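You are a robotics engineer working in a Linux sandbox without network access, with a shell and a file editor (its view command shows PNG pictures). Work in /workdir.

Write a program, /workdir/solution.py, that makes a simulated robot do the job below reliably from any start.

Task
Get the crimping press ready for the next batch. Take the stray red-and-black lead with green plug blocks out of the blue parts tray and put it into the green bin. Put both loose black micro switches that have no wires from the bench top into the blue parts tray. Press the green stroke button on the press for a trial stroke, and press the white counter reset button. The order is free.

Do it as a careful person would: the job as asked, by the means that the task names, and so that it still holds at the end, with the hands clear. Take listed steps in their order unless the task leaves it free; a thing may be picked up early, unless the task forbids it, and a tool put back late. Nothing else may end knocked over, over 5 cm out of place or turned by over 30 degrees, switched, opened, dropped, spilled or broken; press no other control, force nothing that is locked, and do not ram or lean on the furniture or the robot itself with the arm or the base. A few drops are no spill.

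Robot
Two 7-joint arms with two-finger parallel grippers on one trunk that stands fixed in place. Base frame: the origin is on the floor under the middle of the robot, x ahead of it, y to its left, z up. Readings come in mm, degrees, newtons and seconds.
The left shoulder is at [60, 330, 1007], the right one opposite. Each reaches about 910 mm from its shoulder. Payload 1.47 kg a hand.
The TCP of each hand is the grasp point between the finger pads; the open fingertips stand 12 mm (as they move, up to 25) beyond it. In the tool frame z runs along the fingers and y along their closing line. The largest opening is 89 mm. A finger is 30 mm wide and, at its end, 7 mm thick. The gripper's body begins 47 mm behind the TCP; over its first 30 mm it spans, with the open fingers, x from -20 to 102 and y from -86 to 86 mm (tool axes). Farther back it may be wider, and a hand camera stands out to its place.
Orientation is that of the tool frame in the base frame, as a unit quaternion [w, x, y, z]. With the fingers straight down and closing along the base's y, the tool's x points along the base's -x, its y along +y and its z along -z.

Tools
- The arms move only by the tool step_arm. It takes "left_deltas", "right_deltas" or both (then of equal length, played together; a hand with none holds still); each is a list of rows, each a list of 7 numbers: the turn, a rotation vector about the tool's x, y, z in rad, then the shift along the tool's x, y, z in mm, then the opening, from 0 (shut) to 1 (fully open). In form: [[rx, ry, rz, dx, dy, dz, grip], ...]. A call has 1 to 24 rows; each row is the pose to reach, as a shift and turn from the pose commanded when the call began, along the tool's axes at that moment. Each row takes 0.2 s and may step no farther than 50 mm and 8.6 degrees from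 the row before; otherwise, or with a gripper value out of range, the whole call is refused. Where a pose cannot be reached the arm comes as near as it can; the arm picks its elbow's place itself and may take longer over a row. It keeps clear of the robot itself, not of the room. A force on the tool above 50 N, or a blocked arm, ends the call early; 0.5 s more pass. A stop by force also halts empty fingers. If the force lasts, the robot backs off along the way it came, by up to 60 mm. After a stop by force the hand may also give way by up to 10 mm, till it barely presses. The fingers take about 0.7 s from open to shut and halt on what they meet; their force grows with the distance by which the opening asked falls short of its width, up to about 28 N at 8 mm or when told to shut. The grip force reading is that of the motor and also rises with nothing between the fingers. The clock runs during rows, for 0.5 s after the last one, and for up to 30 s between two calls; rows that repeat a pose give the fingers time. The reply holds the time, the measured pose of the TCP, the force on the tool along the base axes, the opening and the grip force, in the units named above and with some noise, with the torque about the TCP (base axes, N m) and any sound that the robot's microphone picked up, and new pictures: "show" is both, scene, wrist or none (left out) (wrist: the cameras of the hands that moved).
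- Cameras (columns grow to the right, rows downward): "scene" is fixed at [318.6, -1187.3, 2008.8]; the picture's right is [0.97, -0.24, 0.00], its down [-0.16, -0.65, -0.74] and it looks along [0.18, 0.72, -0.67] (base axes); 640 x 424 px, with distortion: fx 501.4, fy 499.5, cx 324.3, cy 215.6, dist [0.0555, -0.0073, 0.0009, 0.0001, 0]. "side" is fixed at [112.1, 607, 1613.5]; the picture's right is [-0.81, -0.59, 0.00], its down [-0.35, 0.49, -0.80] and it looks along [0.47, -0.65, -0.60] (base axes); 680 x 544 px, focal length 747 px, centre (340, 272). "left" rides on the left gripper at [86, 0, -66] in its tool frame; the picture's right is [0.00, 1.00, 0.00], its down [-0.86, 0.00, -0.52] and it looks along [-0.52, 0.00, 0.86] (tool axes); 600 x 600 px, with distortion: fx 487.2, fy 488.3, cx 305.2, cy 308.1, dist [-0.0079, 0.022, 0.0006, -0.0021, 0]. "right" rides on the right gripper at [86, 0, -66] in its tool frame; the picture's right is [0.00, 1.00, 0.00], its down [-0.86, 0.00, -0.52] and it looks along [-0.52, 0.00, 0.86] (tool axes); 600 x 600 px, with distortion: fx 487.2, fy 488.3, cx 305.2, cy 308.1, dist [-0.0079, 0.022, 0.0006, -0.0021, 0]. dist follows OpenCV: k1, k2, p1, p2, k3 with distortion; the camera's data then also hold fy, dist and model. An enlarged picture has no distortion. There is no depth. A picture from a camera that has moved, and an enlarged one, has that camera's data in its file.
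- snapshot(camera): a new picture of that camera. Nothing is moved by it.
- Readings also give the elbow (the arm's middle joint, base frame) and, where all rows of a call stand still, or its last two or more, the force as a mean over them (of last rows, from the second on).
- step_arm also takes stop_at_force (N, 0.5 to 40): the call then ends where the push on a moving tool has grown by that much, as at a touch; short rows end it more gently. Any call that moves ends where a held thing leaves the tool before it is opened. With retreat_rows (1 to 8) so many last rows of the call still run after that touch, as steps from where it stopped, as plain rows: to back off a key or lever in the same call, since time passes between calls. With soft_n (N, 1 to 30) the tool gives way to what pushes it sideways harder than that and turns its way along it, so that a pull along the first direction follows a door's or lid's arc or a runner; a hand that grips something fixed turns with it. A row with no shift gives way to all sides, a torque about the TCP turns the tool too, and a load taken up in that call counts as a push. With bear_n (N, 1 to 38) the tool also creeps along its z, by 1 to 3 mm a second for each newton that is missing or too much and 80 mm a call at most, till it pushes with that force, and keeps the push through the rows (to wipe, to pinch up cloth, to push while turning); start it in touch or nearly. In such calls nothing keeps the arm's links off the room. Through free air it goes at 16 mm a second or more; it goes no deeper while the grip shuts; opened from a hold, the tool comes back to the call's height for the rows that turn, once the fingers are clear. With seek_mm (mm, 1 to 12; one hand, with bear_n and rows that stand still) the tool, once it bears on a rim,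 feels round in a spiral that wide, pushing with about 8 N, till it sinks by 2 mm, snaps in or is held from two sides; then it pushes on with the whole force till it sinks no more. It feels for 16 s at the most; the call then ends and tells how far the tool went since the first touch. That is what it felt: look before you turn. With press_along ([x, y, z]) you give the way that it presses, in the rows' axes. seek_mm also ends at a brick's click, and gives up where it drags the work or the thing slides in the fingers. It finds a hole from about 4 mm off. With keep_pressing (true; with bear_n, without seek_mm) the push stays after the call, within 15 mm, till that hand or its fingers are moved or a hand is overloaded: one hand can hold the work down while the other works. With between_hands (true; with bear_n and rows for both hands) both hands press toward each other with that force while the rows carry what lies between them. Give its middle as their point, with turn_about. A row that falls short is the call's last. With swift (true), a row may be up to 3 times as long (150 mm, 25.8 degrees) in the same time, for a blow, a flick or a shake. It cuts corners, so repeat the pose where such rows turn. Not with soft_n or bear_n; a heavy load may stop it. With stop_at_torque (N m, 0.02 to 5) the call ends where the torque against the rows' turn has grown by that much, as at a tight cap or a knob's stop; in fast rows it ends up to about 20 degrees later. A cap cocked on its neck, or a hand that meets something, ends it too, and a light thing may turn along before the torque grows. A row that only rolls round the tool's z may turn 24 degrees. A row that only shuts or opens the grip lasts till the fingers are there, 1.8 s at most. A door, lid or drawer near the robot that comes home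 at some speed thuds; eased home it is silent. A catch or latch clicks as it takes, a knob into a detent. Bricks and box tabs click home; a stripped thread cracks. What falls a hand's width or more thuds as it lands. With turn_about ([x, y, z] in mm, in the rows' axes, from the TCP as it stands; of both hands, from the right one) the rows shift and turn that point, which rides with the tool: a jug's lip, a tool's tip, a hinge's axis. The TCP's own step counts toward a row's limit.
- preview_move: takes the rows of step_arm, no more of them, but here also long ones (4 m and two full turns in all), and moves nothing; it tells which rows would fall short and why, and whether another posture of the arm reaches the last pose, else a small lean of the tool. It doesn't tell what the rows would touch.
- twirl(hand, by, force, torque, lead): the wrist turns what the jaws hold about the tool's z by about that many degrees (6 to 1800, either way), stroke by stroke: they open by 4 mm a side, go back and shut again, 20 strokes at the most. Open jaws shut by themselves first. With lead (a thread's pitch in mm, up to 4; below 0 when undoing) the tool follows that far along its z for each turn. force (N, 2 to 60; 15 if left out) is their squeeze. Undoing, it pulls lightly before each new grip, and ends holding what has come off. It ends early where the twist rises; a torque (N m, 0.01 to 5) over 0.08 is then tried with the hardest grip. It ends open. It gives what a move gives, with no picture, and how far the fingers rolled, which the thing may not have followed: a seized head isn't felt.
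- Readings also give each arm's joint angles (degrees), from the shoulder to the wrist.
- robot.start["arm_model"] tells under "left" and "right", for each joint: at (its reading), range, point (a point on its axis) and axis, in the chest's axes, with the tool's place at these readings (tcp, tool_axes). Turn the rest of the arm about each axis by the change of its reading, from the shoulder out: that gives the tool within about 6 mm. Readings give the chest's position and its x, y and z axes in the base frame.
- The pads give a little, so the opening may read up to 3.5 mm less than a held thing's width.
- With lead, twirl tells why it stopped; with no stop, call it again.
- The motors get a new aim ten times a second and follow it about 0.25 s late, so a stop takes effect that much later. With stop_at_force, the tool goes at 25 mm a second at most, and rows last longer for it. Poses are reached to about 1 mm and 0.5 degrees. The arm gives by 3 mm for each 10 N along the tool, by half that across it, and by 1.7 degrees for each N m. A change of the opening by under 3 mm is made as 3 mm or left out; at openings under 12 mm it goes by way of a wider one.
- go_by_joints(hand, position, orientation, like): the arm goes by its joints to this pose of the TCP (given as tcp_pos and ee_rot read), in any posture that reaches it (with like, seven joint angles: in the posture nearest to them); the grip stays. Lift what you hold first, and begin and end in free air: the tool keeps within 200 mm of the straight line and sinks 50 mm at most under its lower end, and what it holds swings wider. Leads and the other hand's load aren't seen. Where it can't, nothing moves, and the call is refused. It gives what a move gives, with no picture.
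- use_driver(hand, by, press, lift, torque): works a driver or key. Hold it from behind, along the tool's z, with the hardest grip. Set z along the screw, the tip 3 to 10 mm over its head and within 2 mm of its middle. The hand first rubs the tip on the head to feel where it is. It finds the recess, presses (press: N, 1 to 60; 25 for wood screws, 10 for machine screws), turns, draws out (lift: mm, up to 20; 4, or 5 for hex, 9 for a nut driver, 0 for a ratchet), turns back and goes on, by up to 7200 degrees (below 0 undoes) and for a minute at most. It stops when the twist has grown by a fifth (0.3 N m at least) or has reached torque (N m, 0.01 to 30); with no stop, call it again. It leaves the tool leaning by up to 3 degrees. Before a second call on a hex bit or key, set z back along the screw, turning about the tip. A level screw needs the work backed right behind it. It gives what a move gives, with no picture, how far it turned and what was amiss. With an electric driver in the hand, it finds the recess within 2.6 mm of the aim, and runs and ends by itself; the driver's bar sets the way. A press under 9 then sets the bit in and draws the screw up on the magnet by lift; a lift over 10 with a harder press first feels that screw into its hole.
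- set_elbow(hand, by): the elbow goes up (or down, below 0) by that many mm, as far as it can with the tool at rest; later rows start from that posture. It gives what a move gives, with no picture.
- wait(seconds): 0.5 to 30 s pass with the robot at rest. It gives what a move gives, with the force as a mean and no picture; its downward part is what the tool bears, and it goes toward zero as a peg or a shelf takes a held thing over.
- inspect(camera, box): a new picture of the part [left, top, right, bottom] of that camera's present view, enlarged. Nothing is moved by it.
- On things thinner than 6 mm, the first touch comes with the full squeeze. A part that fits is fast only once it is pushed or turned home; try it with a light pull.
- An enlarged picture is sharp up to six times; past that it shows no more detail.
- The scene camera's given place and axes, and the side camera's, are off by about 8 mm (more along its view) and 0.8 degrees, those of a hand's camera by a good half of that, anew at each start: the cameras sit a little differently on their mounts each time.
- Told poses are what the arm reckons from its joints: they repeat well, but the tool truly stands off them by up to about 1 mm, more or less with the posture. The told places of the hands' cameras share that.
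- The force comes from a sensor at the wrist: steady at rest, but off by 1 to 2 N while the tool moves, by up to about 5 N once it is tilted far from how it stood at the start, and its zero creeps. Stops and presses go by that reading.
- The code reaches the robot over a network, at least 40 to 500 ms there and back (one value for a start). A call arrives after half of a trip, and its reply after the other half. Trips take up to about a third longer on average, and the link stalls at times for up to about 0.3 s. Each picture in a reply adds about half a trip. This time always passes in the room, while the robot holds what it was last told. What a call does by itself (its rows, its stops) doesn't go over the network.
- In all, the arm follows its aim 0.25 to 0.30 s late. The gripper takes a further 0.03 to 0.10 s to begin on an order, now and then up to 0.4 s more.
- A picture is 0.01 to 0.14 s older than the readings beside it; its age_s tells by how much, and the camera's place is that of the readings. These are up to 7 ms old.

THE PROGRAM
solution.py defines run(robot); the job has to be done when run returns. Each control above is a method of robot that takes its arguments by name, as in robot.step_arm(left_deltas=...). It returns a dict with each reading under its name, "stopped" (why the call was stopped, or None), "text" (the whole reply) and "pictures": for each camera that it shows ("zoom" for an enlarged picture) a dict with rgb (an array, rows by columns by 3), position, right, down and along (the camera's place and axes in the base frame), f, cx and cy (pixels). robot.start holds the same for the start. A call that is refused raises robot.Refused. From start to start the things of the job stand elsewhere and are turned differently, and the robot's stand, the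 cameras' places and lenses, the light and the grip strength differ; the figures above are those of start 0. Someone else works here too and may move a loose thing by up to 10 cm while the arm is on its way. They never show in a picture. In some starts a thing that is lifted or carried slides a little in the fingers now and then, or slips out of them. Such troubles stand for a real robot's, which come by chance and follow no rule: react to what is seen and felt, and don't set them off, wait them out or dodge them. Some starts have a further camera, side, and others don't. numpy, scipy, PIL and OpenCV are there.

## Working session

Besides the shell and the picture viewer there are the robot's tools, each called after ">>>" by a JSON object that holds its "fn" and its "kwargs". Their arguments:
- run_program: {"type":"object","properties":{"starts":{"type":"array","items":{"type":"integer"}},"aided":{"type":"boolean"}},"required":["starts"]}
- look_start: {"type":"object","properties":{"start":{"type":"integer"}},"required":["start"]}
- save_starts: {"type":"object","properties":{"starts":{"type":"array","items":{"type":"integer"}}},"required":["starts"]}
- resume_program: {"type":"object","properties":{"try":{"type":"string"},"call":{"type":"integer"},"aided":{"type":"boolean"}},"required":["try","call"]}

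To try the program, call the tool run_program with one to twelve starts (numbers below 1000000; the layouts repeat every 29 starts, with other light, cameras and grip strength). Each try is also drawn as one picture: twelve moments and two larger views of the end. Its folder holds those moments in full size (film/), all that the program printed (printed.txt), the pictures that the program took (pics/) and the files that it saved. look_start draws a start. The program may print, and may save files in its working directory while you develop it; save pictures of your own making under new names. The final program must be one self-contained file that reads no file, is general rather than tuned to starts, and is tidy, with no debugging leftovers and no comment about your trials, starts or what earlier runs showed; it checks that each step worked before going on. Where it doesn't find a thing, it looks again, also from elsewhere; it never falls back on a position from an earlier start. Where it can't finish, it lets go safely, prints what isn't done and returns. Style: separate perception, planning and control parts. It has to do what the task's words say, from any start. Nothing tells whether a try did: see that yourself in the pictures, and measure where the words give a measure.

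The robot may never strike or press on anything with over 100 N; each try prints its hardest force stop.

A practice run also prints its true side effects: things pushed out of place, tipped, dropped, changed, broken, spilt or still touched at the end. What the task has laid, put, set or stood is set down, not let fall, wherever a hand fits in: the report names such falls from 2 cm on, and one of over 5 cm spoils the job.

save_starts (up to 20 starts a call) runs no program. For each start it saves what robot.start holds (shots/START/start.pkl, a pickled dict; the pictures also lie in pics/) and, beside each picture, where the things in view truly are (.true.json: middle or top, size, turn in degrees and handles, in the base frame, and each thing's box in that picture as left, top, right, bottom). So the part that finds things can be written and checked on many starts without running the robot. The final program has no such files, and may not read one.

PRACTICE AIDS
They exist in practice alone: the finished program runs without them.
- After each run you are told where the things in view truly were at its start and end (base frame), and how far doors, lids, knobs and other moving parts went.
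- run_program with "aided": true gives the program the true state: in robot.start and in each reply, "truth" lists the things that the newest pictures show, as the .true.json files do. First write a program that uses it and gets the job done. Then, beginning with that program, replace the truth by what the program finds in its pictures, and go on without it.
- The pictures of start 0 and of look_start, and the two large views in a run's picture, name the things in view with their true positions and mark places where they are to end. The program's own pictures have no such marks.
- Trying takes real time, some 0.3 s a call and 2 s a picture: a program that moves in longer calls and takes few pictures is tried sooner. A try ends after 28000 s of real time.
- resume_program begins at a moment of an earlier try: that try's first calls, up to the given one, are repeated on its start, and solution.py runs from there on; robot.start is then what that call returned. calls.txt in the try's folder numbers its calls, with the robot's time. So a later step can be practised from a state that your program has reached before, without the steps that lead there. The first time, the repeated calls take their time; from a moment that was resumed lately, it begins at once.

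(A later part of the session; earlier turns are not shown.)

>>> {"fn": "run_program", "kwargs": {"starts": [7,5,6], "aided": true}}

```text
start 7: the program ran to its end; ended at 101 s after 75 calls; force stops 0; side effects: none; picture: runs/005_start7/film.png
truly, at the start (base frame, mm): ferrite of the front lead middle [717.0, -121.0, 822.0], turned -68.0 degrees; parts bin middle [515.0, -506.0, 812.0], turned 78.0 degrees; spare micro switch middle [501.0, -146.0, 755.0], turned -152.0 degrees; parts tray middle [753.0, -89.0, 790.0], turned -79.0 degrees; spare micro switch middle [430.0, -361.0, 753.0], turned -45.0 degrees; stroke button middle [610.0, 148.0, 1128.0], slid to -0.0 (shut 0.0, open 4.0); counter reset button middle [610.0, 198.0, 1128.0], slid to -0.0 (shut 0.0, open 4.0); press power switch middle [606.0, 249.0, 1128.0], turned to 90.0 degrees (shut 0.0, open 90.0); terminal reel middle [569.0, 250.0, 1500.0], turned to 0.0 degrees (shut -190.0, open 360.0); press ram middle [619.0, 187.0, 944.0], slid to 0.0 (shut 0.0, open 30.0)
truly, at the end (base frame, mm): ferrite of the front lead middle [717.0, -121.0, 822.0], turned -68.0 degrees; parts bin middle [515.0, -506.0, 812.0], turned 78.0 degrees; spare micro switch middle [501.0, -146.0, 755.0], turned -152.0 degrees; parts tray middle [753.0, -89.0, 790.0], turned -79.0 degrees; spare micro switch middle [430.0, -361.0, 753.0], turned -45.0 degrees; stroke button middle [610.0, 148.0, 1128.0], slid to -0.0 (shut 0.0, open 4.0); counter reset button middle [610.0, 198.0, 1128.0], slid to -0.0 (shut 0.0, open 4.0); black wire middle [713.0, -82.0, 820.0]; red wire middle [706.0, -80.0, 819.0]; red wire middle [746.0, -153.0, 819.0]; black wire end of the front lead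 middle [717.0, -46.0, 816.0], turned 89.0 degrees; black wire middle [759.0, -150.0, 819.0]; red wire end of the front lead middle [693.0, -45.0, 816.0], turned 120.0 degrees; bundle of switches middle [703.0, -100.0, 800.0], turned -78.0 degrees; plug block middle [785.0, -169.0, 819.0], turned -20.0 degrees; plug block middle [805.0, -174.0, 822.0], turned -45.0 degrees
truly, parts that move: stroke button slides from 0 (shut) to 4 (open) mm: -0 at the start, -0 to 3.8 on the way, -0 at the end; counter reset button slides from 0 (shut) to 4 (open) mm: -0 at the start, -0 to 2.8 on the way, -0 at the end; press power switch turns from 0 (shut) to 90 (open) degrees: 90 at the start, 90 to 90 on the way, 90 at the end; terminal reel turns from -190 (shut) to 360 (open) degrees: 0 at the start, 0 to 0 on the way, 0 at the end; press ram slides from 0 (shut) to 30 (open) mm: 0 at the start, 0 to 0 on the way, 0 at the end; sixteenth switch lever turns from 0 (shut) to 16 (open) degrees: -0 at the start, -0 to -0 on the way, -0 at the end; spent carrier strip turns from -25 (shut) to 40 (open) degrees: -23.7 at the start, -23.7 to -23.7 on the way, -23.7 at the end; ninth switch lever turns from 0 (shut) to 16 (open) degrees: -0 at the start, -0 to -0 on the way, -0 at the end
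 l t46 n2 [ 501.8  142.  1115.1] yaw-177 lean90 miss0.8 [   9  -30   24  149 -122   39  -37] F [-2.  -0.4  2. ] w0.0  
  look 9
  l t49 n6 [ 350.3  142.1 1181.7] yaw180 lean55 miss0.3 [  39  -55   10  145  -37   54 -120] F [-0.8 -0.3  1.1] w0.0  
  l t51 n7 [ 290.3  439.9 1207.6] yaw180 lean35 miss0.6 [  41  -80  -19  130  -36   93 -162] F [-0.5 -0.6  0.8] w0.0  
  r t53 n9 [ 460.2 -111.4 1067.2] yaw130 lean9 miss0.6 [  63   -4  -38  104    7   82 -105] F [0.  0.  0.4] w88.8  
  look 10
  r t55 n7 [ 563.8 -206.5 1116. ] yaw90 lean6 miss1.0 [ 50  11 -45  83  14  89 -85] F [-0.2  0.3  0.3] w88.8  
  look 11
  r t60 n16 [ 666.6 -225.6 1121.3] yaw-5 lean9 miss0.8 [ 45  34 -59  61  29  90   1] F [ 0.  -0.3  0. ] w88.8  
  look 12
  r t63 n15 [ 564.1 -302.9 1116.8] yaw-95 lean6 miss1.2 [ 70  33 -91  82  27  96  77] F [0.1 0.  0.1] w88.8  
  look 13
  r t66 n9 [ 542.6 -675.8 1116.4] yaw-100 lean7 miss1.6 [  3  39 -69  58  32  98  48] F [-0.3 -0.1  0.3] w88.8  
  look 14
  r t69 n15 [ 669.1 -544.9 1122.5] yaw-10 lean9 miss0.6 [  1  40 -48  45  33  95 -21] F [ 0.4  0.1 -0.4] w88.8  
  look 15
  r t74 n21 [ 501.8 -450.8 1118.7] yaw120 lean7 miss1.2 [  16    2  -35   89    6   94 -139] F [-0.1  0.1  0.5] w88.8  
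  look 16
MOUNT [-0.5  1.6  2.3 -0.1 -0.1 -0. ] 308 LEVEL 755.7857101028754
  r t79 n9 [ 457.1 -123.7  973. ] yaw150 lean9 miss0.7 [  35    0  -11  116    7   70 -129] F [ 0.  -0.4  0.7] w88.8  
  look 18
  zoom 19 [ 499.6 -203.4  746.3]
  zoom 20 [499.6 -93.4 746.3]
  zoom 21 [ 501. -146.  755.]
  r t83 n15 [ 524.4 -106.   974. ] yaw60 lean9 miss0.7 [ 34   4 -11 114   7  56 -40] F [-0.1  0.  -0.1] w88.8  
  look 22
  zoom 23 [ 499.6 -203.4  746.3]
  zoom 24 [499.6 -93.4 746.3]
  zoom 25 [ 501. -146.  755.]
  zoom 26 [ 430. -361.  753.]
  r t89 n22 [ 501.5 -190.7  972.5] yaw-77 lean7 miss1.5 [ 33   0 -12 115  -8  67 101] F [-0.3 -0.2  0.1] w88.8  
  r t90 n3 [ 499.6 -197.1  973.8] yaw-90 lean9 miss0.4 [ 32   0 -12 115  -9  68 115] F [ 0.  -0.2 -0.1] w88.8  
  look 27
  zoom 28 [ 499.6 -203.4  746.3]
  zoom 29 [499.6 -93.4 746.3]
  zoom 30 [ 501. -146.  755.]
  r t92 n8 [ 670.7 -176.1 1013.1] yaw-130 lean1 miss1.2 [ 26  33 -18  65  11  82 139] F [-0.2 -0.1  0.4] w88.8  
  look 31
  zoom 32 [ 717. -121.  822.]
  r t98 n22 [ 701.4 -127.8  973.2] yaw17 lean5 miss0.7 [12 44  7 54 -1 81  1] F [-0.3  0.   0. ] w88.8  
  r t100 n11 [ 717.  -102.1  954.5] yaw90 lean6 miss1.3 [ 10  54  18  41  -9  85 -68] F [0.  0.4 0.1] w88.8  
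  look 33
  zoom 34 [ 717. -121.  822.]

start 5: the program ran to its end; ended at 109 s after 71 calls; force stops 0; side effects: none; picture: runs/005_start5/film.png
truly, at the start (base frame, mm): ferrite of the front lead middle [724.0, 130.0, 822.0], turned -70.0 degrees; parts bin middle [536.0, -391.0, 812.0], turned -29.0 degrees; spare micro switch middle [450.0, 175.0, 753.0], turned 90.0 degrees; parts tray middle [754.0, 161.0, 790.0], turned -79.0 degrees; spare micro switch middle [537.0, -194.0, 753.0], turned 135.0 degrees; stroke button middle [610.0, 398.0, 1128.0], slid to -0.0 (shut 0.0, open 4.0); counter reset button middle [610.0, 448.0, 1128.0], slid to -0.0 (shut 0.0, open 4.0); press power switch middle [606.0, 499.0, 1128.0], turned to 90.0 degrees (shut 0.0, open 90.0); terminal reel middle [569.0, 500.0, 1500.0], turned to 0.0 degrees (shut -190.0, open 360.0)
truly, at the end (base frame, mm): ferrite of the front lead middle [724.0, 130.0, 822.0], turned -70.0 degrees; parts bin middle [536.0, -391.0, 812.0], turned -29.0 degrees; spare micro switch middle [450.0, 175.0, 753.0], turned 90.0 degrees; parts tray middle [754.0, 161.0, 790.0], turned -79.0 degrees; spare micro switch middle [537.0, -194.0, 753.0], turned 135.0 degrees; stroke button middle [610.0, 398.0, 1128.0], slid to -0.0 (shut 0.0, open 4.0); counter reset button middle [610.0, 448.0, 1128.0], slid to -0.0 (shut 0.0, open 4.0); micro switch middle [518.0, 44.0, 753.0], turned -60.0 degrees; first switch lever middle [525.0, 32.0, 753.0], turned to -0.0 degrees (shut 0.0, open 16.0); micro switch middle [457.0, 84.0, 755.0], turned -93.0 degrees; tenth switch lever middle [457.0, 70.0, 753.0], turned to -0.0 degrees (shut 0.0, open 16.0); fourteenth switch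 lever middle [500.0, 145.0, 753.0], turned to -0.0 degrees (shut 0.0, open 16.0); fourth switch lever middle [523.0, 155.0, 756.0], turned to -0.0 degrees (shut 0.0, open 16.0); second switch lever middle [562.0, 132.0, 753.0], turned to -0.0 degrees (shut 0.0, open 16.0); micro switch middle [500.0, 159.0, 753.0], turned -90.0 degrees; micro switch middle [561.0, 146.0, 754.0], turned -83.0 degrees
truly, parts that move: stroke button slides from 0 (shut) to 4 (open) mm: -0 at the start, -0 to 2.6 on the way, -0 at the end; counter reset button slides from 0 (shut) to 4 (open) mm: -0 at the start, -0 to 3.3 on the way, -0 at the end; press power switch turns from 0 (shut) to 90 (open) degrees: 90 at the start, 90 to 90 on the way, 90 at the end; terminal reel turns from -190 (shut) to 360 (open) degrees: 0 at the start, 0 to 0 on the way, 0 at the end; press ram slides from 0 (shut) to 30 (open) mm: 0 at the start, 0 to 0 on the way, 0 at the end; sixteenth switch lever turns from 0 (shut) to 16 (open) degrees: -0 at the start, -0 to -0 on the way, -0 at the end; ninth switch lever turns from 0 (shut) to 16 (open) degrees: -0 at the start, -0 to -0 on the way, -0 at the end; spent carrier strip turns from -25 (shut) to 40 (open) degrees: -23.7 at the start, -23.7 to -23.7 on the way, -23.7 at the end
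miss0.9 [  73  -96  -73  141 -151   40 -114] F [-7.5 -0.2  0. ] w0.0  
  l t53 n3 [ 584.   447.3 1128.3] yaw-177 lean90 miss0.5 [  73  -96  -73  141 -151   40 -114] F [-9.1 -0.1 -0.1] w0.0  click
  l t54 n3 [ 584.5  447.3 1128.3] yaw-177 lean90 miss0.5 [  73  -95  -73  141 -151   40 -114] F [-10.5   0.   -0.1] w0.0  
  l t56 n4 [ 536.8  446.1 1128.9] yaw-177 lean90 miss4.5 [  63  -96  -71  149 -147   38 -115] F [ 1.   0.1 -0.3] w0.0  
  l t57 n2 [ 500.   391.9 1117.2] yaw-177 lean90 miss1.4 [  60  -98  -70  161 -149   46 -110] F [ 0.4 -0.8  0.1] w0.0  
  look 11
  l t60 n6 [ 349.3  392.9 1182.6] yaw180 lean56 miss1.3 [  45  -92  -22  152  -54   70 -149] F [ 0.5  0.1 -0.3] w0.0  
  l t61 n3 [ 290.7  439.8 1207.1] yaw180 lean35 miss0.9 [  45  -80  -19  130  -39   96 -159] F [ 0.4 -0.3 -0.2] w0.0  
  r t64 n9 [ 460.2  140.1 1071.4] yaw130 lean9 miss0.5 [ 44  31   3  59   8  90 -83] F [-0.3  0.2  0.7] w88.9  
  look 12
  r t66 n7 [ 563.    19.8 1066.6] yaw90 lean6 miss1.4 [ 37  26  -6  66   8  84 -59] F [-0.6  0.5  0.5] w88.9  
  look 13
  r t71 n16 [ 623.3   30.  1015.2] yaw-5 lean9 miss1.4 [ 48  38 -24  61  10  77  34] F [-0.3  0.6 -0.1] w88.9  
  look 14
  r t75 n15 [ 564.2  -51.2 1118.3] yaw-95 lean6 miss1.0 [ 53  33 -41  52  16 104 115] F [-0.8  0.  -0.1] w88.9  
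  look 15
  r t78 n9 [ 544.7 -425.6 1122.6] yaw-100 lean7 miss1.7 [ 42   7 -53  86  -1  89  88] F [-0.7  0.1  0.3] w88.9  
  look 16
  r t82 n15 [ 672.  -292.6 1125.7] yaw-10 lean9 miss1.0 [ 28  27 -37  62  15  87   6] F [-0.4  0.  -0.1] w88.9  
  look 17
  r t88 n21 [ 504.2 -199.1 1121.3] yaw120 lean7 miss0.6 [  31    0  -18   92    6   90 -107] F [-0.8 -0.4  0. ] w88.9  
  look 18
MOUNT [-1.2 -5.5 -3.5  0.2  0.  -0.4] 264 LEVEL 750.536006284088
  r t94 n8 [457.7 127.2 979.6] yaw150 lean9 miss2.6 [  50   29   -6   76   12   78 -108] F [-0.6  0.   0.4] w88.9  
  look 20
  zoom 21 [499.4  47.8 749.8]
  zoom 22 [499.4 157.8 749.8]
  zoom 23 [450. 175. 753.]
  r t100 n15 [522.8 145.3 974.6] yaw60 lean9 miss2.7 [ 59  34 -21  73  16  67 -23] F [-0.3  0.3  0.2] w88.9  
  look 24
  zoom 25 [499.4  47.8 749.8]
  zoom 26 [499.4 157.8 749.8]
  zoom 27 [450. 175. 753.]
  r t107 n22 [502.3  61.3 977.8] yaw-78 lean8 miss1.3 [ 77  37 -50  76  21  83 107] F [-0.3  0.1 -0.1] w88.9  
  r t108 n2 [499.3  53.7 976.4] yaw-90 lean9 miss0.7 [ 80  38 -54  76  23  84 118] F [-0.2  0.   0.2] w88.9  
  look 28
  zoom 29 [499.4  47.8 749.8]
  zoom 30 [499.4 157.8 749.8]
  zoom 31 [450. 175. 753.]
NO VIEWPOINT
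NO VIEWPOINT

start 6: the program ran to its end; ended at 134 s after 79 calls; force stops 0; side effects: none; picture: runs/005_start6/film.png
truly, at the start (base frame, mm): ferrite of the front lead middle [674.0, -115.0, 822.0], turned -74.0 degrees; parts bin middle [484.0, -512.0, 812.0], turned 77.0 degrees; spare micro switch middle [388.0, -218.0, 753.0], turned 46.0 degrees; parts tray middle [705.0, -89.0, 790.0], turned -78.0 degrees; spare micro switch middle [370.0, -266.0, 753.0], turned 48.0 degrees; stroke button middle [560.0, 148.0, 1128.0], slid to -0.0 (shut 0.0, open 4.0); counter reset button middle [560.0, 198.0, 1128.0], slid to -0.0 (shut 0.0, open 4.0); press power switch middle [556.0, 249.0, 1128.0], turned to 90.0 degrees (shut 0.0, open 90.0); terminal reel middle [519.0, 250.0, 1500.0], turned to 0.0 degrees (shut -190.0, open 360.0); press ram middle [569.0, 187.0, 944.0], slid to 0.0 (shut 0.0, open 30.0)
truly, at the end (base frame, mm): ferrite of the front lead middle [674.0, -115.0, 822.0], turned -74.0 degrees; parts bin middle [484.0, -512.0, 812.0], turned 77.0 degrees; spare micro switch middle [388.0, -218.0, 753.0], turned 46.0 degrees; parts tray middle [705.0, -89.0, 790.0], turned -78.0 degrees; spare micro switch middle [370.0, -266.0, 753.0], turned 48.0 degrees; stroke button middle [560.0, 148.0, 1128.0], slid to -0.0 (shut 0.0, open 4.0); counter reset button middle [560.0, 198.0, 1128.0], slid to -0.0 (shut 0.0, open 4.0); black wire middle [673.0, -75.0, 820.0]; red wire middle [668.0, -73.0, 819.0]; black wire end of the front lead middle [680.0, -40.0, 816.0], turned 86.0 degrees; red wire end of the front lead middle [657.0, -37.0, 816.0], turned 115.0 degrees; red wire middle [701.0, -150.0, 819.0];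 black wire middle [714.0, -148.0, 819.0]; bundle of switches middle [653.0, -99.0, 800.0], turned -77.0 degrees; plug block middle [737.0, -170.0, 819.0], turned -27.0 degrees; bundle of switches middle [757.0, -77.0, 800.0], turned -78.0 degrees
truly, parts that move: stroke button slides from 0 (shut) to 4 (open) mm: -0 at the start, -0 to 3.7 on the way, -0 at the end; counter reset button slides from 0 (shut) to 4 (open) mm: -0 at the start, -0 to 3 on the way, -0 at the end; press power switch turns from 0 (shut) to 90 (open) degrees: 90 at the start, 90 to 90 on the way, 90 at the end; terminal reel turns from -190 (shut) to 360 (open) degrees: 0 at the start, 0 to 0 on the way, 0 at the end; press ram slides from 0 (shut) to 30 (open) mm: 0 at the start, 0 to 0 on the way, 0 at the end; spent carrier strip turns from -25 (shut) to 40 (open) degrees: -23.7 at the start, -23.7 to -23.7 on the way, -23.7 at the end; ninth switch lever turns from 0 (shut) to 16 (open) degrees: -0 at the start, -0 to -0 on the way, -0 at the end; fourteenth switch lever turns from 0 (shut) to 16 (open) degrees: -0 at the start, -0 to -0 on the way, -0 at the end
.0 [  42  -80  -19  130  -37   94 -161] F [-0.4 -0.6  0.4] w0.0  
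  r t65 n9 [ 413.7 -111.6 1071.2] yaw130 lean9 miss0.6 [  40  -11  -12  111    7   82 -103] F [0.1 0.3 0.5] w88.7  
  look 10
  r t68 n7 [ 519.7 -206.5 1120.3] yaw90 lean6 miss0.8 [ 30  -1 -18  93   6  86 -78] F [-0.2  0.4  0.1] w88.7  
  look 11
  r t73 n16 [ 620.9 -225.4 1126.1] yaw-5 lean9 miss0.8 [ 29  14 -21  77   2  82  14] F [-0.2  0.  -0.5] w88.7  
  look 12
  r t77 n15 [ 517.  -301.6 1118.5] yaw-95 lean6 miss1.9 [ 32  -3 -24  95  -7  88 103] F [ 0.2  0.  -0.1] w88.7  
  look 13
  r t80 n9 [ 502.6 -674.8 1120.9] yaw-100 lean7 miss1.2 [  0  22 -49  71  11  90  54] F [ 0.2  0.2 -0.1] w88.7  
  look 14
  r t85 n15 [ 629.8 -545.9 1125.3] yaw-10 lean9 miss1.8 [ -2  24 -29  64  14  86 -17] F [ 0.3 -0.2 -0.1] w88.7  
  look 15
  r t90 n21 [ 462.4 -449.4 1121.4] yaw120 lean7 miss0.8 [   0   -6  -18   97    3   94 -138] F [0.2 0.2 0. ] w88.7  
  look 16
MOUNT [ 2.9  5.8  2.6 -0.2  0.2  0.1] 277 LEVEL 748.6444845458207
  r t96 n8 [ 412.5 -125.7  977.7] yaw150 lean9 miss2.4 [  23   -9    3  124    8   70 -127] F [ 0.2  0.3 -0.2] w88.7  
  look 18
  zoom 19 [ 452.8 -204.   750.2]
  zoom 20 [452.8 -94.  750.2]
  zoom 21 [ 388. -218.  753.]
  zoom 22 [ 370. -266.  753.]
  r t103 n15 [ 476.9 -106.5  976.5] yaw60 lean9 miss1.1 [ 18  -5   8 122   7  55 -37] F [0.  0.  0.3] w88.7  
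  look 23
  zoom 24 [ 452.8 -204.   750.2]
  zoom 25 [452.8 -94.  750.2]
  zoom 26 [ 388. -218.  753.]
  zoom 27 [ 370. -266.  753.]
  r t111 n22 [ 454.8 -190.2  977.6] yaw-77 lean7 miss0.6 [  8  -8  14 124  -5  67 102] F [ 0.   0.  -0.4] w88.7  
  r t112 n3 [ 453.2 -197.6  977.1] yaw-90 lean9 miss0.7 [  7  -8  15 124  -7  68 114] F [ 0.1 -0.2 -0.2] w88.7  
  look 28
  zoom 29 [ 452.8 -204.   750.2]
  zoom 30 [452.8 -94.  750.2]
  zoom 31 [ 388. -218.  753.]
  zoom 32 [ 370. -266.  753.]
  r t116 n1 [ 414.7 -210.7  987.5] yaw-90 lean9 miss1.1 [  7 -17  14 130  -4  70 113] F [ 0.3 -0.1  0.2] w88.7  
  r t122 n22 [ 522.5 -159.7  986.2] yaw54 lean5 miss1.0 [ 12   7  10 104  -3  73 -31] F [0. 0. 0.] w88.7  
  r t126 n17 [ 604.5 -121.4  987.1] yaw165 lean6 miss0.8 [   3   28   22   78   -6   81 -140] F [-0.2  0.1 -0.1] w88.7  
  r t128 n1 [ 642.4 -107.   987.3] yaw165 lean6 miss0.9 [   8   39   21   60   -9   88 -139] F [-0.1  0.2  0.2] w88.7  
  look 33
  zoom 34 [ 674. -115.  822.]
  r t133 n12 [674.  -81.6 985.4] yaw90 lean6 miss1.3 [ 14  40  10  58  -1  80 -68] F [0.  0.4 0. ] w88.7  
  look 35
  zoom 36 [ 674. -115.  822.]
```

```bash
cd /workdir && wc -l src/*.py dev/*.py && cat dev/build.sh
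```

```text
   94 src/10_geometry.py
   91 src/20_models.py
  166 src/30_camera.py
  119 src/40_press.py
   66 src/45_containers.py
  117 src/70_planning.py
   80 src/80_control.py
   93 src/85_pressjob.py
   41 dev/base.py
   23 dev/harness.py
   28 dev/kin.py
   10 dev/lib.py
   14 dev/mont.py
   10 dev/show.py
   17 dev/truth.py
   47 dev/x1.py
   65 dev/x2.py
   33 dev/x3.py
 1114 total
#!/bin/bash
# build.sh            -> clean solution;  build.sh dev [extra.py] -> with logging harness
cd /workdir
cat src/*.py > solution.py
if [ "$1" = dev ]; then cat dev/harness.py >> solution.py; [ -n "$2" ] && cat dev/$2 >> solution.py; fi
python3 -c "import solution" && wc -l solution.py
```

```bash
cd /workdir && cat src/10_geometry.py src/20_models.py src/30_camera.py
```

```text
"""Get the crimping press ready for the next batch.

The left hand runs a trial stroke and resets the counter. The right hand moves the
stray lead from the blue tray to the green bin, and the two loose micro switches
from the bench to the tray. Everything is found with the hand cameras.

Lengths are in mm, angles in radians and forces in N, all in the base frame.
"""
from dataclasses import dataclass, field, replace
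from functools import lru_cache
from itertools import combinations, product

import cv2
import numpy as np
from scipy import ndimage, optimize
from scipy.spatial.transform import Rotation


# ======================================================================================
# Geometry
# ======================================================================================

UP = np.array([0.0, 0.0, 1.0])
rad = np.radians


def unit(v):
    return v / np.linalg.norm(v, axis=-1, keepdims=True)


def wrap(angle):
    return (angle + np.pi) % (2 * np.pi) - np.pi


def heading(yaw):
    return np.array([np.cos(yaw), np.sin(yaw), 0.0])


def yaw_of(v):
    return np.arctan2(v[1], v[0])


def at_height(point, z):
    return np.array([point[0], point[1], z], float)


def turned(vector):
    return Rotation.from_rotvec(vector).as_matrix()


def turned_about_z(yaw):
    c, s = np.cos(yaw), np.sin(yaw)
    return np.array([[c, -s, 0.0], [s, c, 0.0], [0.0, 0.0, 1.0]])


@dataclass
class Placement:
    """Where an upright thing stands: the origin of its model and its turn about z."""
    origin: np.ndarray
    yaw: float

    def to_base(self, points):
        return np.asarray(points, float) @ turned_about_z(self.yaw).T + self.origin

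    def to_local(self, points):
        return (np.asarray(points, float) - self.origin) @ turned_about_z(self.yaw)


@dataclass
class Pose:
    """A tool pose. With the fingers down, the camera is on the side `yaw`; then the
    fingers swing toward the level vector `lean`, by its length."""
    position: np.ndarray
    yaw: float
    lean: np.ndarray = field(default_factory=lambda: np.zeros(3))

    @property
    def axes(self):
        return turned(np.cross(self.lean, UP)) @ turned_about_z(self.yaw) @ np.diag([1.0, -1.0, -1.0])

    @staticmethod
    def from_axes(position, axes):
        level = at_height(axes[:, 2], 0.0)
        sine = np.linalg.norm(level)
        lean = level / max(sine, 1e-9) * np.arctan2(sine, -axes[2, 2])
        return Pose(np.asarray(position, float), yaw_of(turned(np.cross(UP, lean)) @ axes[:, 0]), lean)

    def shifted(self, shift):
        return replace(self, position=self.position + shift)

    def backed(self, distance):
        return self.shifted(-distance * self.axes[:, 2])


# ======================================================================================
# Models of the hand and of the things in the cell
# ======================================================================================

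FULL_OPENING = 89.0
CAMERA_ON_TOOL = np.array([86.0, 0.0, -66.0])
CAMERA_SQUINT = rad(31.0)            # between the camera's axis and the fingers
FINGER_HALF_WIDTH, FINGER_THICKNESS = 16.5, 7.0
WRIST_BEHIND_TOOL, WRIST_OFFSET, WRIST_REACH = 247.0, 76.0, 641.0
ROLL_LIMIT = rad(155)


def tip_length(opening):
    """How far the fingertips stand beyond the TCP; the fingers swing on 55 mm links."""
    return np.sqrt(55.0 ** 2 - (opening / 2 - 9.0) ** 2) - 30.0


def finger_boxes(opening):
    """Pads, finger backs, links and knuckles, as pairs of corners in the tool frame."""
    tip, gap = tip_length(opening), opening / 2
    one_side = [((-FINGER_HALF_WIDTH, gap, tip - 42), (FINGER_HALF_WIDTH, gap + FINGER_THICKNESS, tip)),
                ((-10, gap, tip - 42), (10, gap + 13, tip - 10)),
                ((-14, gap * 0.7, -50), (14, gap + 22, tip - 38)),
                ((-7, 30, -55 - 0.6 * gap), (7, 53 + 0.8 * gap, tip - 56))]
    return [np.array(box, float) * [1, side, 1] for box in one_side for side in (1, -1)]


HAND_BODY = [np.array(box, float) for box in (
    ((-27, -53, -85), (29, 53, -47)), ((-39, -53, -157), (38, 53, -85)),
    ((-58, -22, -122), (-33, 22, -84)), ((-45, -56, -290), (45, 45, -157)),
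    ((38, -6, -128), (80, 6, -95)), ((74, -14, -100), (100, 14, -68)), ((90, -14, -100), (111, 14, -78)))]


def corners(box):
    return np.array(list(product(*np.transpose(box))))


def rounded_outline(half_x, half_y, radius, z):
    return [(sx * (half_x - radius + radius * np.cos(a)), sy * (half_y - radius + radius * np.sin(a)), z)
            for sx, sy in product((1, -1), repeat=2) for a in rad([0, 30, 60, 90])]


@dataclass(frozen=True)
class Container:
    """An open box with its long side along x and its origin on the bench under its middle."""
    rim: tuple
    foot: tuple
    inside: tuple
    corner: float
    height: float
    floor: float

    @property
    def outline(self):
        return np.array(rounded_outline(*self.rim, self.corner, self.height)
                        + rounded_outline(*self.foot, self.corner, 0.0))

    @property
    def solid(self):
        return [np.array([(-self.rim[0] - 2, -self.rim[1] - 2, 0), (self.rim[0] + 2, self.rim[1] + 2, self.height)])]

    @property
    def walls(self):
        (x, y), (inner_x, inner_y) = self.rim, self.inside
        pair = (((inner_x, -y, 0), (x + 2, y, self.height)), ((-x, inner_y, 0), (x, y + 2, self.height)))
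        return [np.array(box, float) * [side, side, 1] for box in pair for side in (1, -1)]

    def holds(self, placement, points, margin=0.0):
        return np.all(np.abs(placement.to_local(points)[..., :2]) < np.array(self.rim) - margin, axis=-1)


BIN = Container(rim=(115.5, 73.0), foot=(111.0, 69.0), inside=(106.0, 68.0), corner=5.0, height=125.0, floor=4.0)
TRAY = Container(rim=(182.0, 131.0), foot=(163.0, 112.0), inside=(165.0, 114.0), corner=15.0, height=80.0, floor=65.0)

# The press has its origin in the stroke button, x into the machine and y to the left.
PRESS_HEIGHT = 378.0                 # of the buttons over the press's foot
BUTTON_HEIGHT = 5.0                  # of a button's face over its middle
STROKE_DIAMETER, RESET_DIAMETER, KNOB_DISTANCE = 22.0, 13.0, 101.0
COUNTER_WINDOW = ((-14.0, 30.0), (22.0, 41.0))
PRESS_BOXES = [np.array(box, float) for box in (
    ((-35, -70, -378), (420, 160, 95)),          # frame, head and flywheel
    ((-75, -100, -378), (0, 450, -290)),         # foot and feed
    ((-55, -20, -378), (0, 200, -90)),           # applicator
    ((-40, -215, -378), (-5, 0, -290)),          # spent carrier strip
    ((-105, 200, -378), (0, 480, 300)),          # strip guide
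    ((-70, -190, 80), (-10, 395, 665)))]         # terminal reel

FERRITE_LENGTH, FERRITE_RADIUS = 24.0, 6.5
SWITCH_BODY = np.array([20.0, 11.5, 6.5])


# ======================================================================================
# Perception: cameras
# ======================================================================================

class View:
    """A picture and its camera. `mount` is the camera's error on the hand: a shift and a
    rotation vector in the camera's own axes."""

    def __init__(self, picture, mount=np.zeros(6)):
        self.picture = picture
        self.rgb = np.ascontiguousarray(picture["rgb"])
        told = np.column_stack([picture["right"], picture["down"], picture["along"]])
        self.origin = np.asarray(picture["position"], float) + told @ mount[:3]
        self.axes = told @ turned(mount[3:])
        self.focal = np.array([picture["f"], picture.get("fy", picture["f"])], float)
        self.centre = np.array([picture["cx"], picture["cy"]], float)
        self.distortion = np.asarray(picture.get("dist", np.zeros(5)), float)
        self.size = np.array(self.rgb.shape[1::-1])
        self.hidden = np.zeros(self.rgb.shape[:2], bool)

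    def _distorted(self, flat):
        k1, k2, p1, p2, k3 = self.distortion
        x, y = flat[..., 0], flat[..., 1]
        r2 = np.minimum(x * x + y * y, 2.0)
        gain = 1 + r2 * (k1 + r2 * (k2 + r2 * k3))
        return np.stack([x * gain + 2 * p1 * x * y + p2 * (r2 + 2 * x * x),
                         y * gain + 2 * p2 * x * y + p1 * (r2 + 2 * y * y)], -1)

    def project(self, points):
        local = (np.asarray(points, float) - self.origin) @ self.axes
        flat = local[..., :2] / np.maximum(local[..., 2:], 1.0)
        return self._distorted(flat) * self.focal + self.centre - 0.5

    def rays(self, pixels):
        seen = (np.asarray(pixels, float) + 0.5 - self.centre) / self.focal
        flat = seen
        for _ in range(4):
            flat = flat + seen - self._distorted(flat)
        return unit(np.concatenate([flat, np.ones_like(flat[..., :1])], -1) @ self.axes.T)

    def on_level(self, pixels, z):
        rays = self.rays(pixels)
        return self.origin + rays * (z - self.origin[2]) / rays[..., 2:]

    def shows(self, points, margin=0):
        pixels = self.project(points)
        return np.all((pixels >= margin) & (pixels < self.size - margin), axis=-1)

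    def sample(self, image, points):
        """The values of an image of this view at a two-dimensional array of points."""
        pixels = self.project(points).astype(np.float32)
        return cv2.remap(image, pixels[..., 0], pixels[..., 1], cv2.INTER_LINEAR)


class Plan:
    """A square, level grid on which pictures are laid out as seen from above."""

    def __init__(self, centre, half_width, pitch):
        self.centre, self.pitch = np.asarray(centre, float), pitch
        self.middle = int(round(half_width / pitch))
        cells = np.arange(2 * self.middle + 1)
        self.points = self.to_base(np.stack(np.meshgrid(cells, cells), -1))

    def to_base(self, cells):
        level = (np.asarray(cells, float) - self.middle) * self.pitch
        return self.centre + np.concatenate([level, np.zeros_like(level[..., :1])], -1)

    def to_cells(self, points):
        return (np.asarray(points, float) - self.centre)[..., :2] / self.pitch + self.middle

    def disc(self, diameter):
        size = int(round(diameter / self.pitch)) | 1
        return cv2.getStructuringElement(cv2.MORPH_ELLIPSE, (size, size))


def meeting_points(origins_a, rays_a, origins_b, rays_b):
    """Where pairs of rays come closest, and by how much they miss each other."""
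    normal = np.cross(rays_a, rays_b)
    square = np.maximum(np.sum(normal * normal, -1, keepdims=True), 1e-9)
    between = origins_b - origins_a
    along_a = np.sum(np.cross(between, rays_b) * normal, -1, keepdims=True) / square
    along_b = np.sum(np.cross(between, rays_a) * normal, -1, keepdims=True) / square
    middle = (origins_a + along_a * rays_a + origins_b + along_b * rays_b) / 2
    return middle, np.sum(between * normal, -1) / np.sqrt(square[..., 0])


def triangulate(views, points):
    """The point nearest to the rays from each view through its own point, and the worst miss."""
    rays = [unit(point - view.origin) for view, point in zip(views, points)]
    across = [np.eye(3) - np.outer(ray, ray) for ray in rays]
    best = np.linalg.lstsq(sum(across), sum(a @ v.origin for a, v in zip(across, views)), rcond=None)[0]
    return best, max(np.linalg.norm(a @ (best - v.origin)) for a, v in zip(across, views))


def details(view, axes):
    """Rays to the details of a picture, and their descriptors. The picture is first turned to
    look along common axes, so that details compare well between views."""
    focal, half = 520.0, 440
    middle = view.axes[:, 2] @ axes

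    def rays(pixels):
        flat = (pixels - half) / focal + middle[:2] / middle[2]
        return np.concatenate([flat, np.ones_like(flat[..., :1])], -1) @ axes.T

    cells = np.arange(2 * half)
    points = view.origin + 500 * rays(np.stack(np.meshgrid(cells, cells), -1))
    grey = view.sample(cv2.cvtColor(view.rgb, cv2.COLOR_RGB2GRAY), points)
    grey = (255 * np.sqrt(grey / 255)).astype(np.uint8)
    sift = cv2.SIFT_create(nfeatures=3000, contrastThreshold=0.008)
    found = {p.pt: p for p in sift.detect(grey, view.shows(points, 12).astype(np.uint8))}.values()
    for point in found:
        point.angle = 0
    found, descriptors = sift.compute(grey, list(found))
    return unit(rays(np.reshape([p.pt for p in found], (-1, 2)) - 0.25)), descriptors


def matched_rays(views, axes):
    """For each pair of views, the two views and their rays to the same details."""
    seen = [(view, *details(view, axes)) for view in views]
    for (view_a, rays_a, marks_a), (view_b, rays_b, marks_b) in combinations(seen, 2):
        if min(len(rays_a), len(rays_b)) < 10:
            continue
        pairs = [(best.queryIdx, best.trainIdx)
                 for best, second in cv2.BFMatcher().knnMatch(marks_a, marks_b, k=2)
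                 if best.distance < 0.7 * second.distance]
        if len(pairs) >= 8:
            first, second = np.transpose(pairs)
            yield (view_a, rays_a[first]), (view_b, rays_b[second])


def calibrate(pictures, facing):
    """The mount error of a hand camera that makes the rays to matched details meet, and the
    places of those details. The pictures all look roughly along `facing`."""
    right = unit(np.cross([0.0, 1.0, 0.0], facing))
    axes = np.column_stack([right, np.cross(facing, right), facing])
    matches = list(matched_rays([View(picture) for picture in pictures], axes))
    if not matches:
        return np.zeros(6), np.zeros((0, 3))
    sides = [(np.array([view.origin for view, rays in side for _ in rays]),
              np.array([view.axes for view, rays in side for _ in rays]),
              np.vstack([rays @ view.axes for view, rays in side])) for side in zip(*matches)]
    counts = np.array([len(rays) for (_, rays), _ in matches])
    weight = np.repeat(np.minimum(1.0, np.sqrt(30 / counts)), counts)

    def rays(mount):
        for origins, cameras, local in sides:
            yield origins + cameras @ mount[:3]
            yield np.einsum("nij,nj->ni", cameras, local @ turned(mount[3:]).T)

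    spread = np.array([3.0, 3.0, 3.0, 0.005, 0.005, 0.005])
    mount = np.zeros(6)
    for gate in (20.0, 4.0, 1.5):
        origins_a, rays_a, origins_b, rays_b = rays(mount)
        points, miss = meeting_points(origins_a, rays_a, origins_b, rays_b)
        depth = np.sum((points - origins_a) * rays_a, -1)
        keep = (np.abs(miss) < gate) & (depth > 150) & (depth < 800)
        keep &= np.linalg.norm(np.cross(rays_a, rays_b), axis=1) > 0.12

        def residuals(scaled):
            miss = meeting_points(*rays(scaled * spread))[1][keep]
            return np.concatenate([2 * weight[keep] * miss / np.sqrt(1 + np.abs(miss) / (gate / 4)), scaled])

        mount = optimize.least_squares(residuals, mount / spread).x * spread
    return mount, meeting_points(*rays(mount))[0][keep]
```

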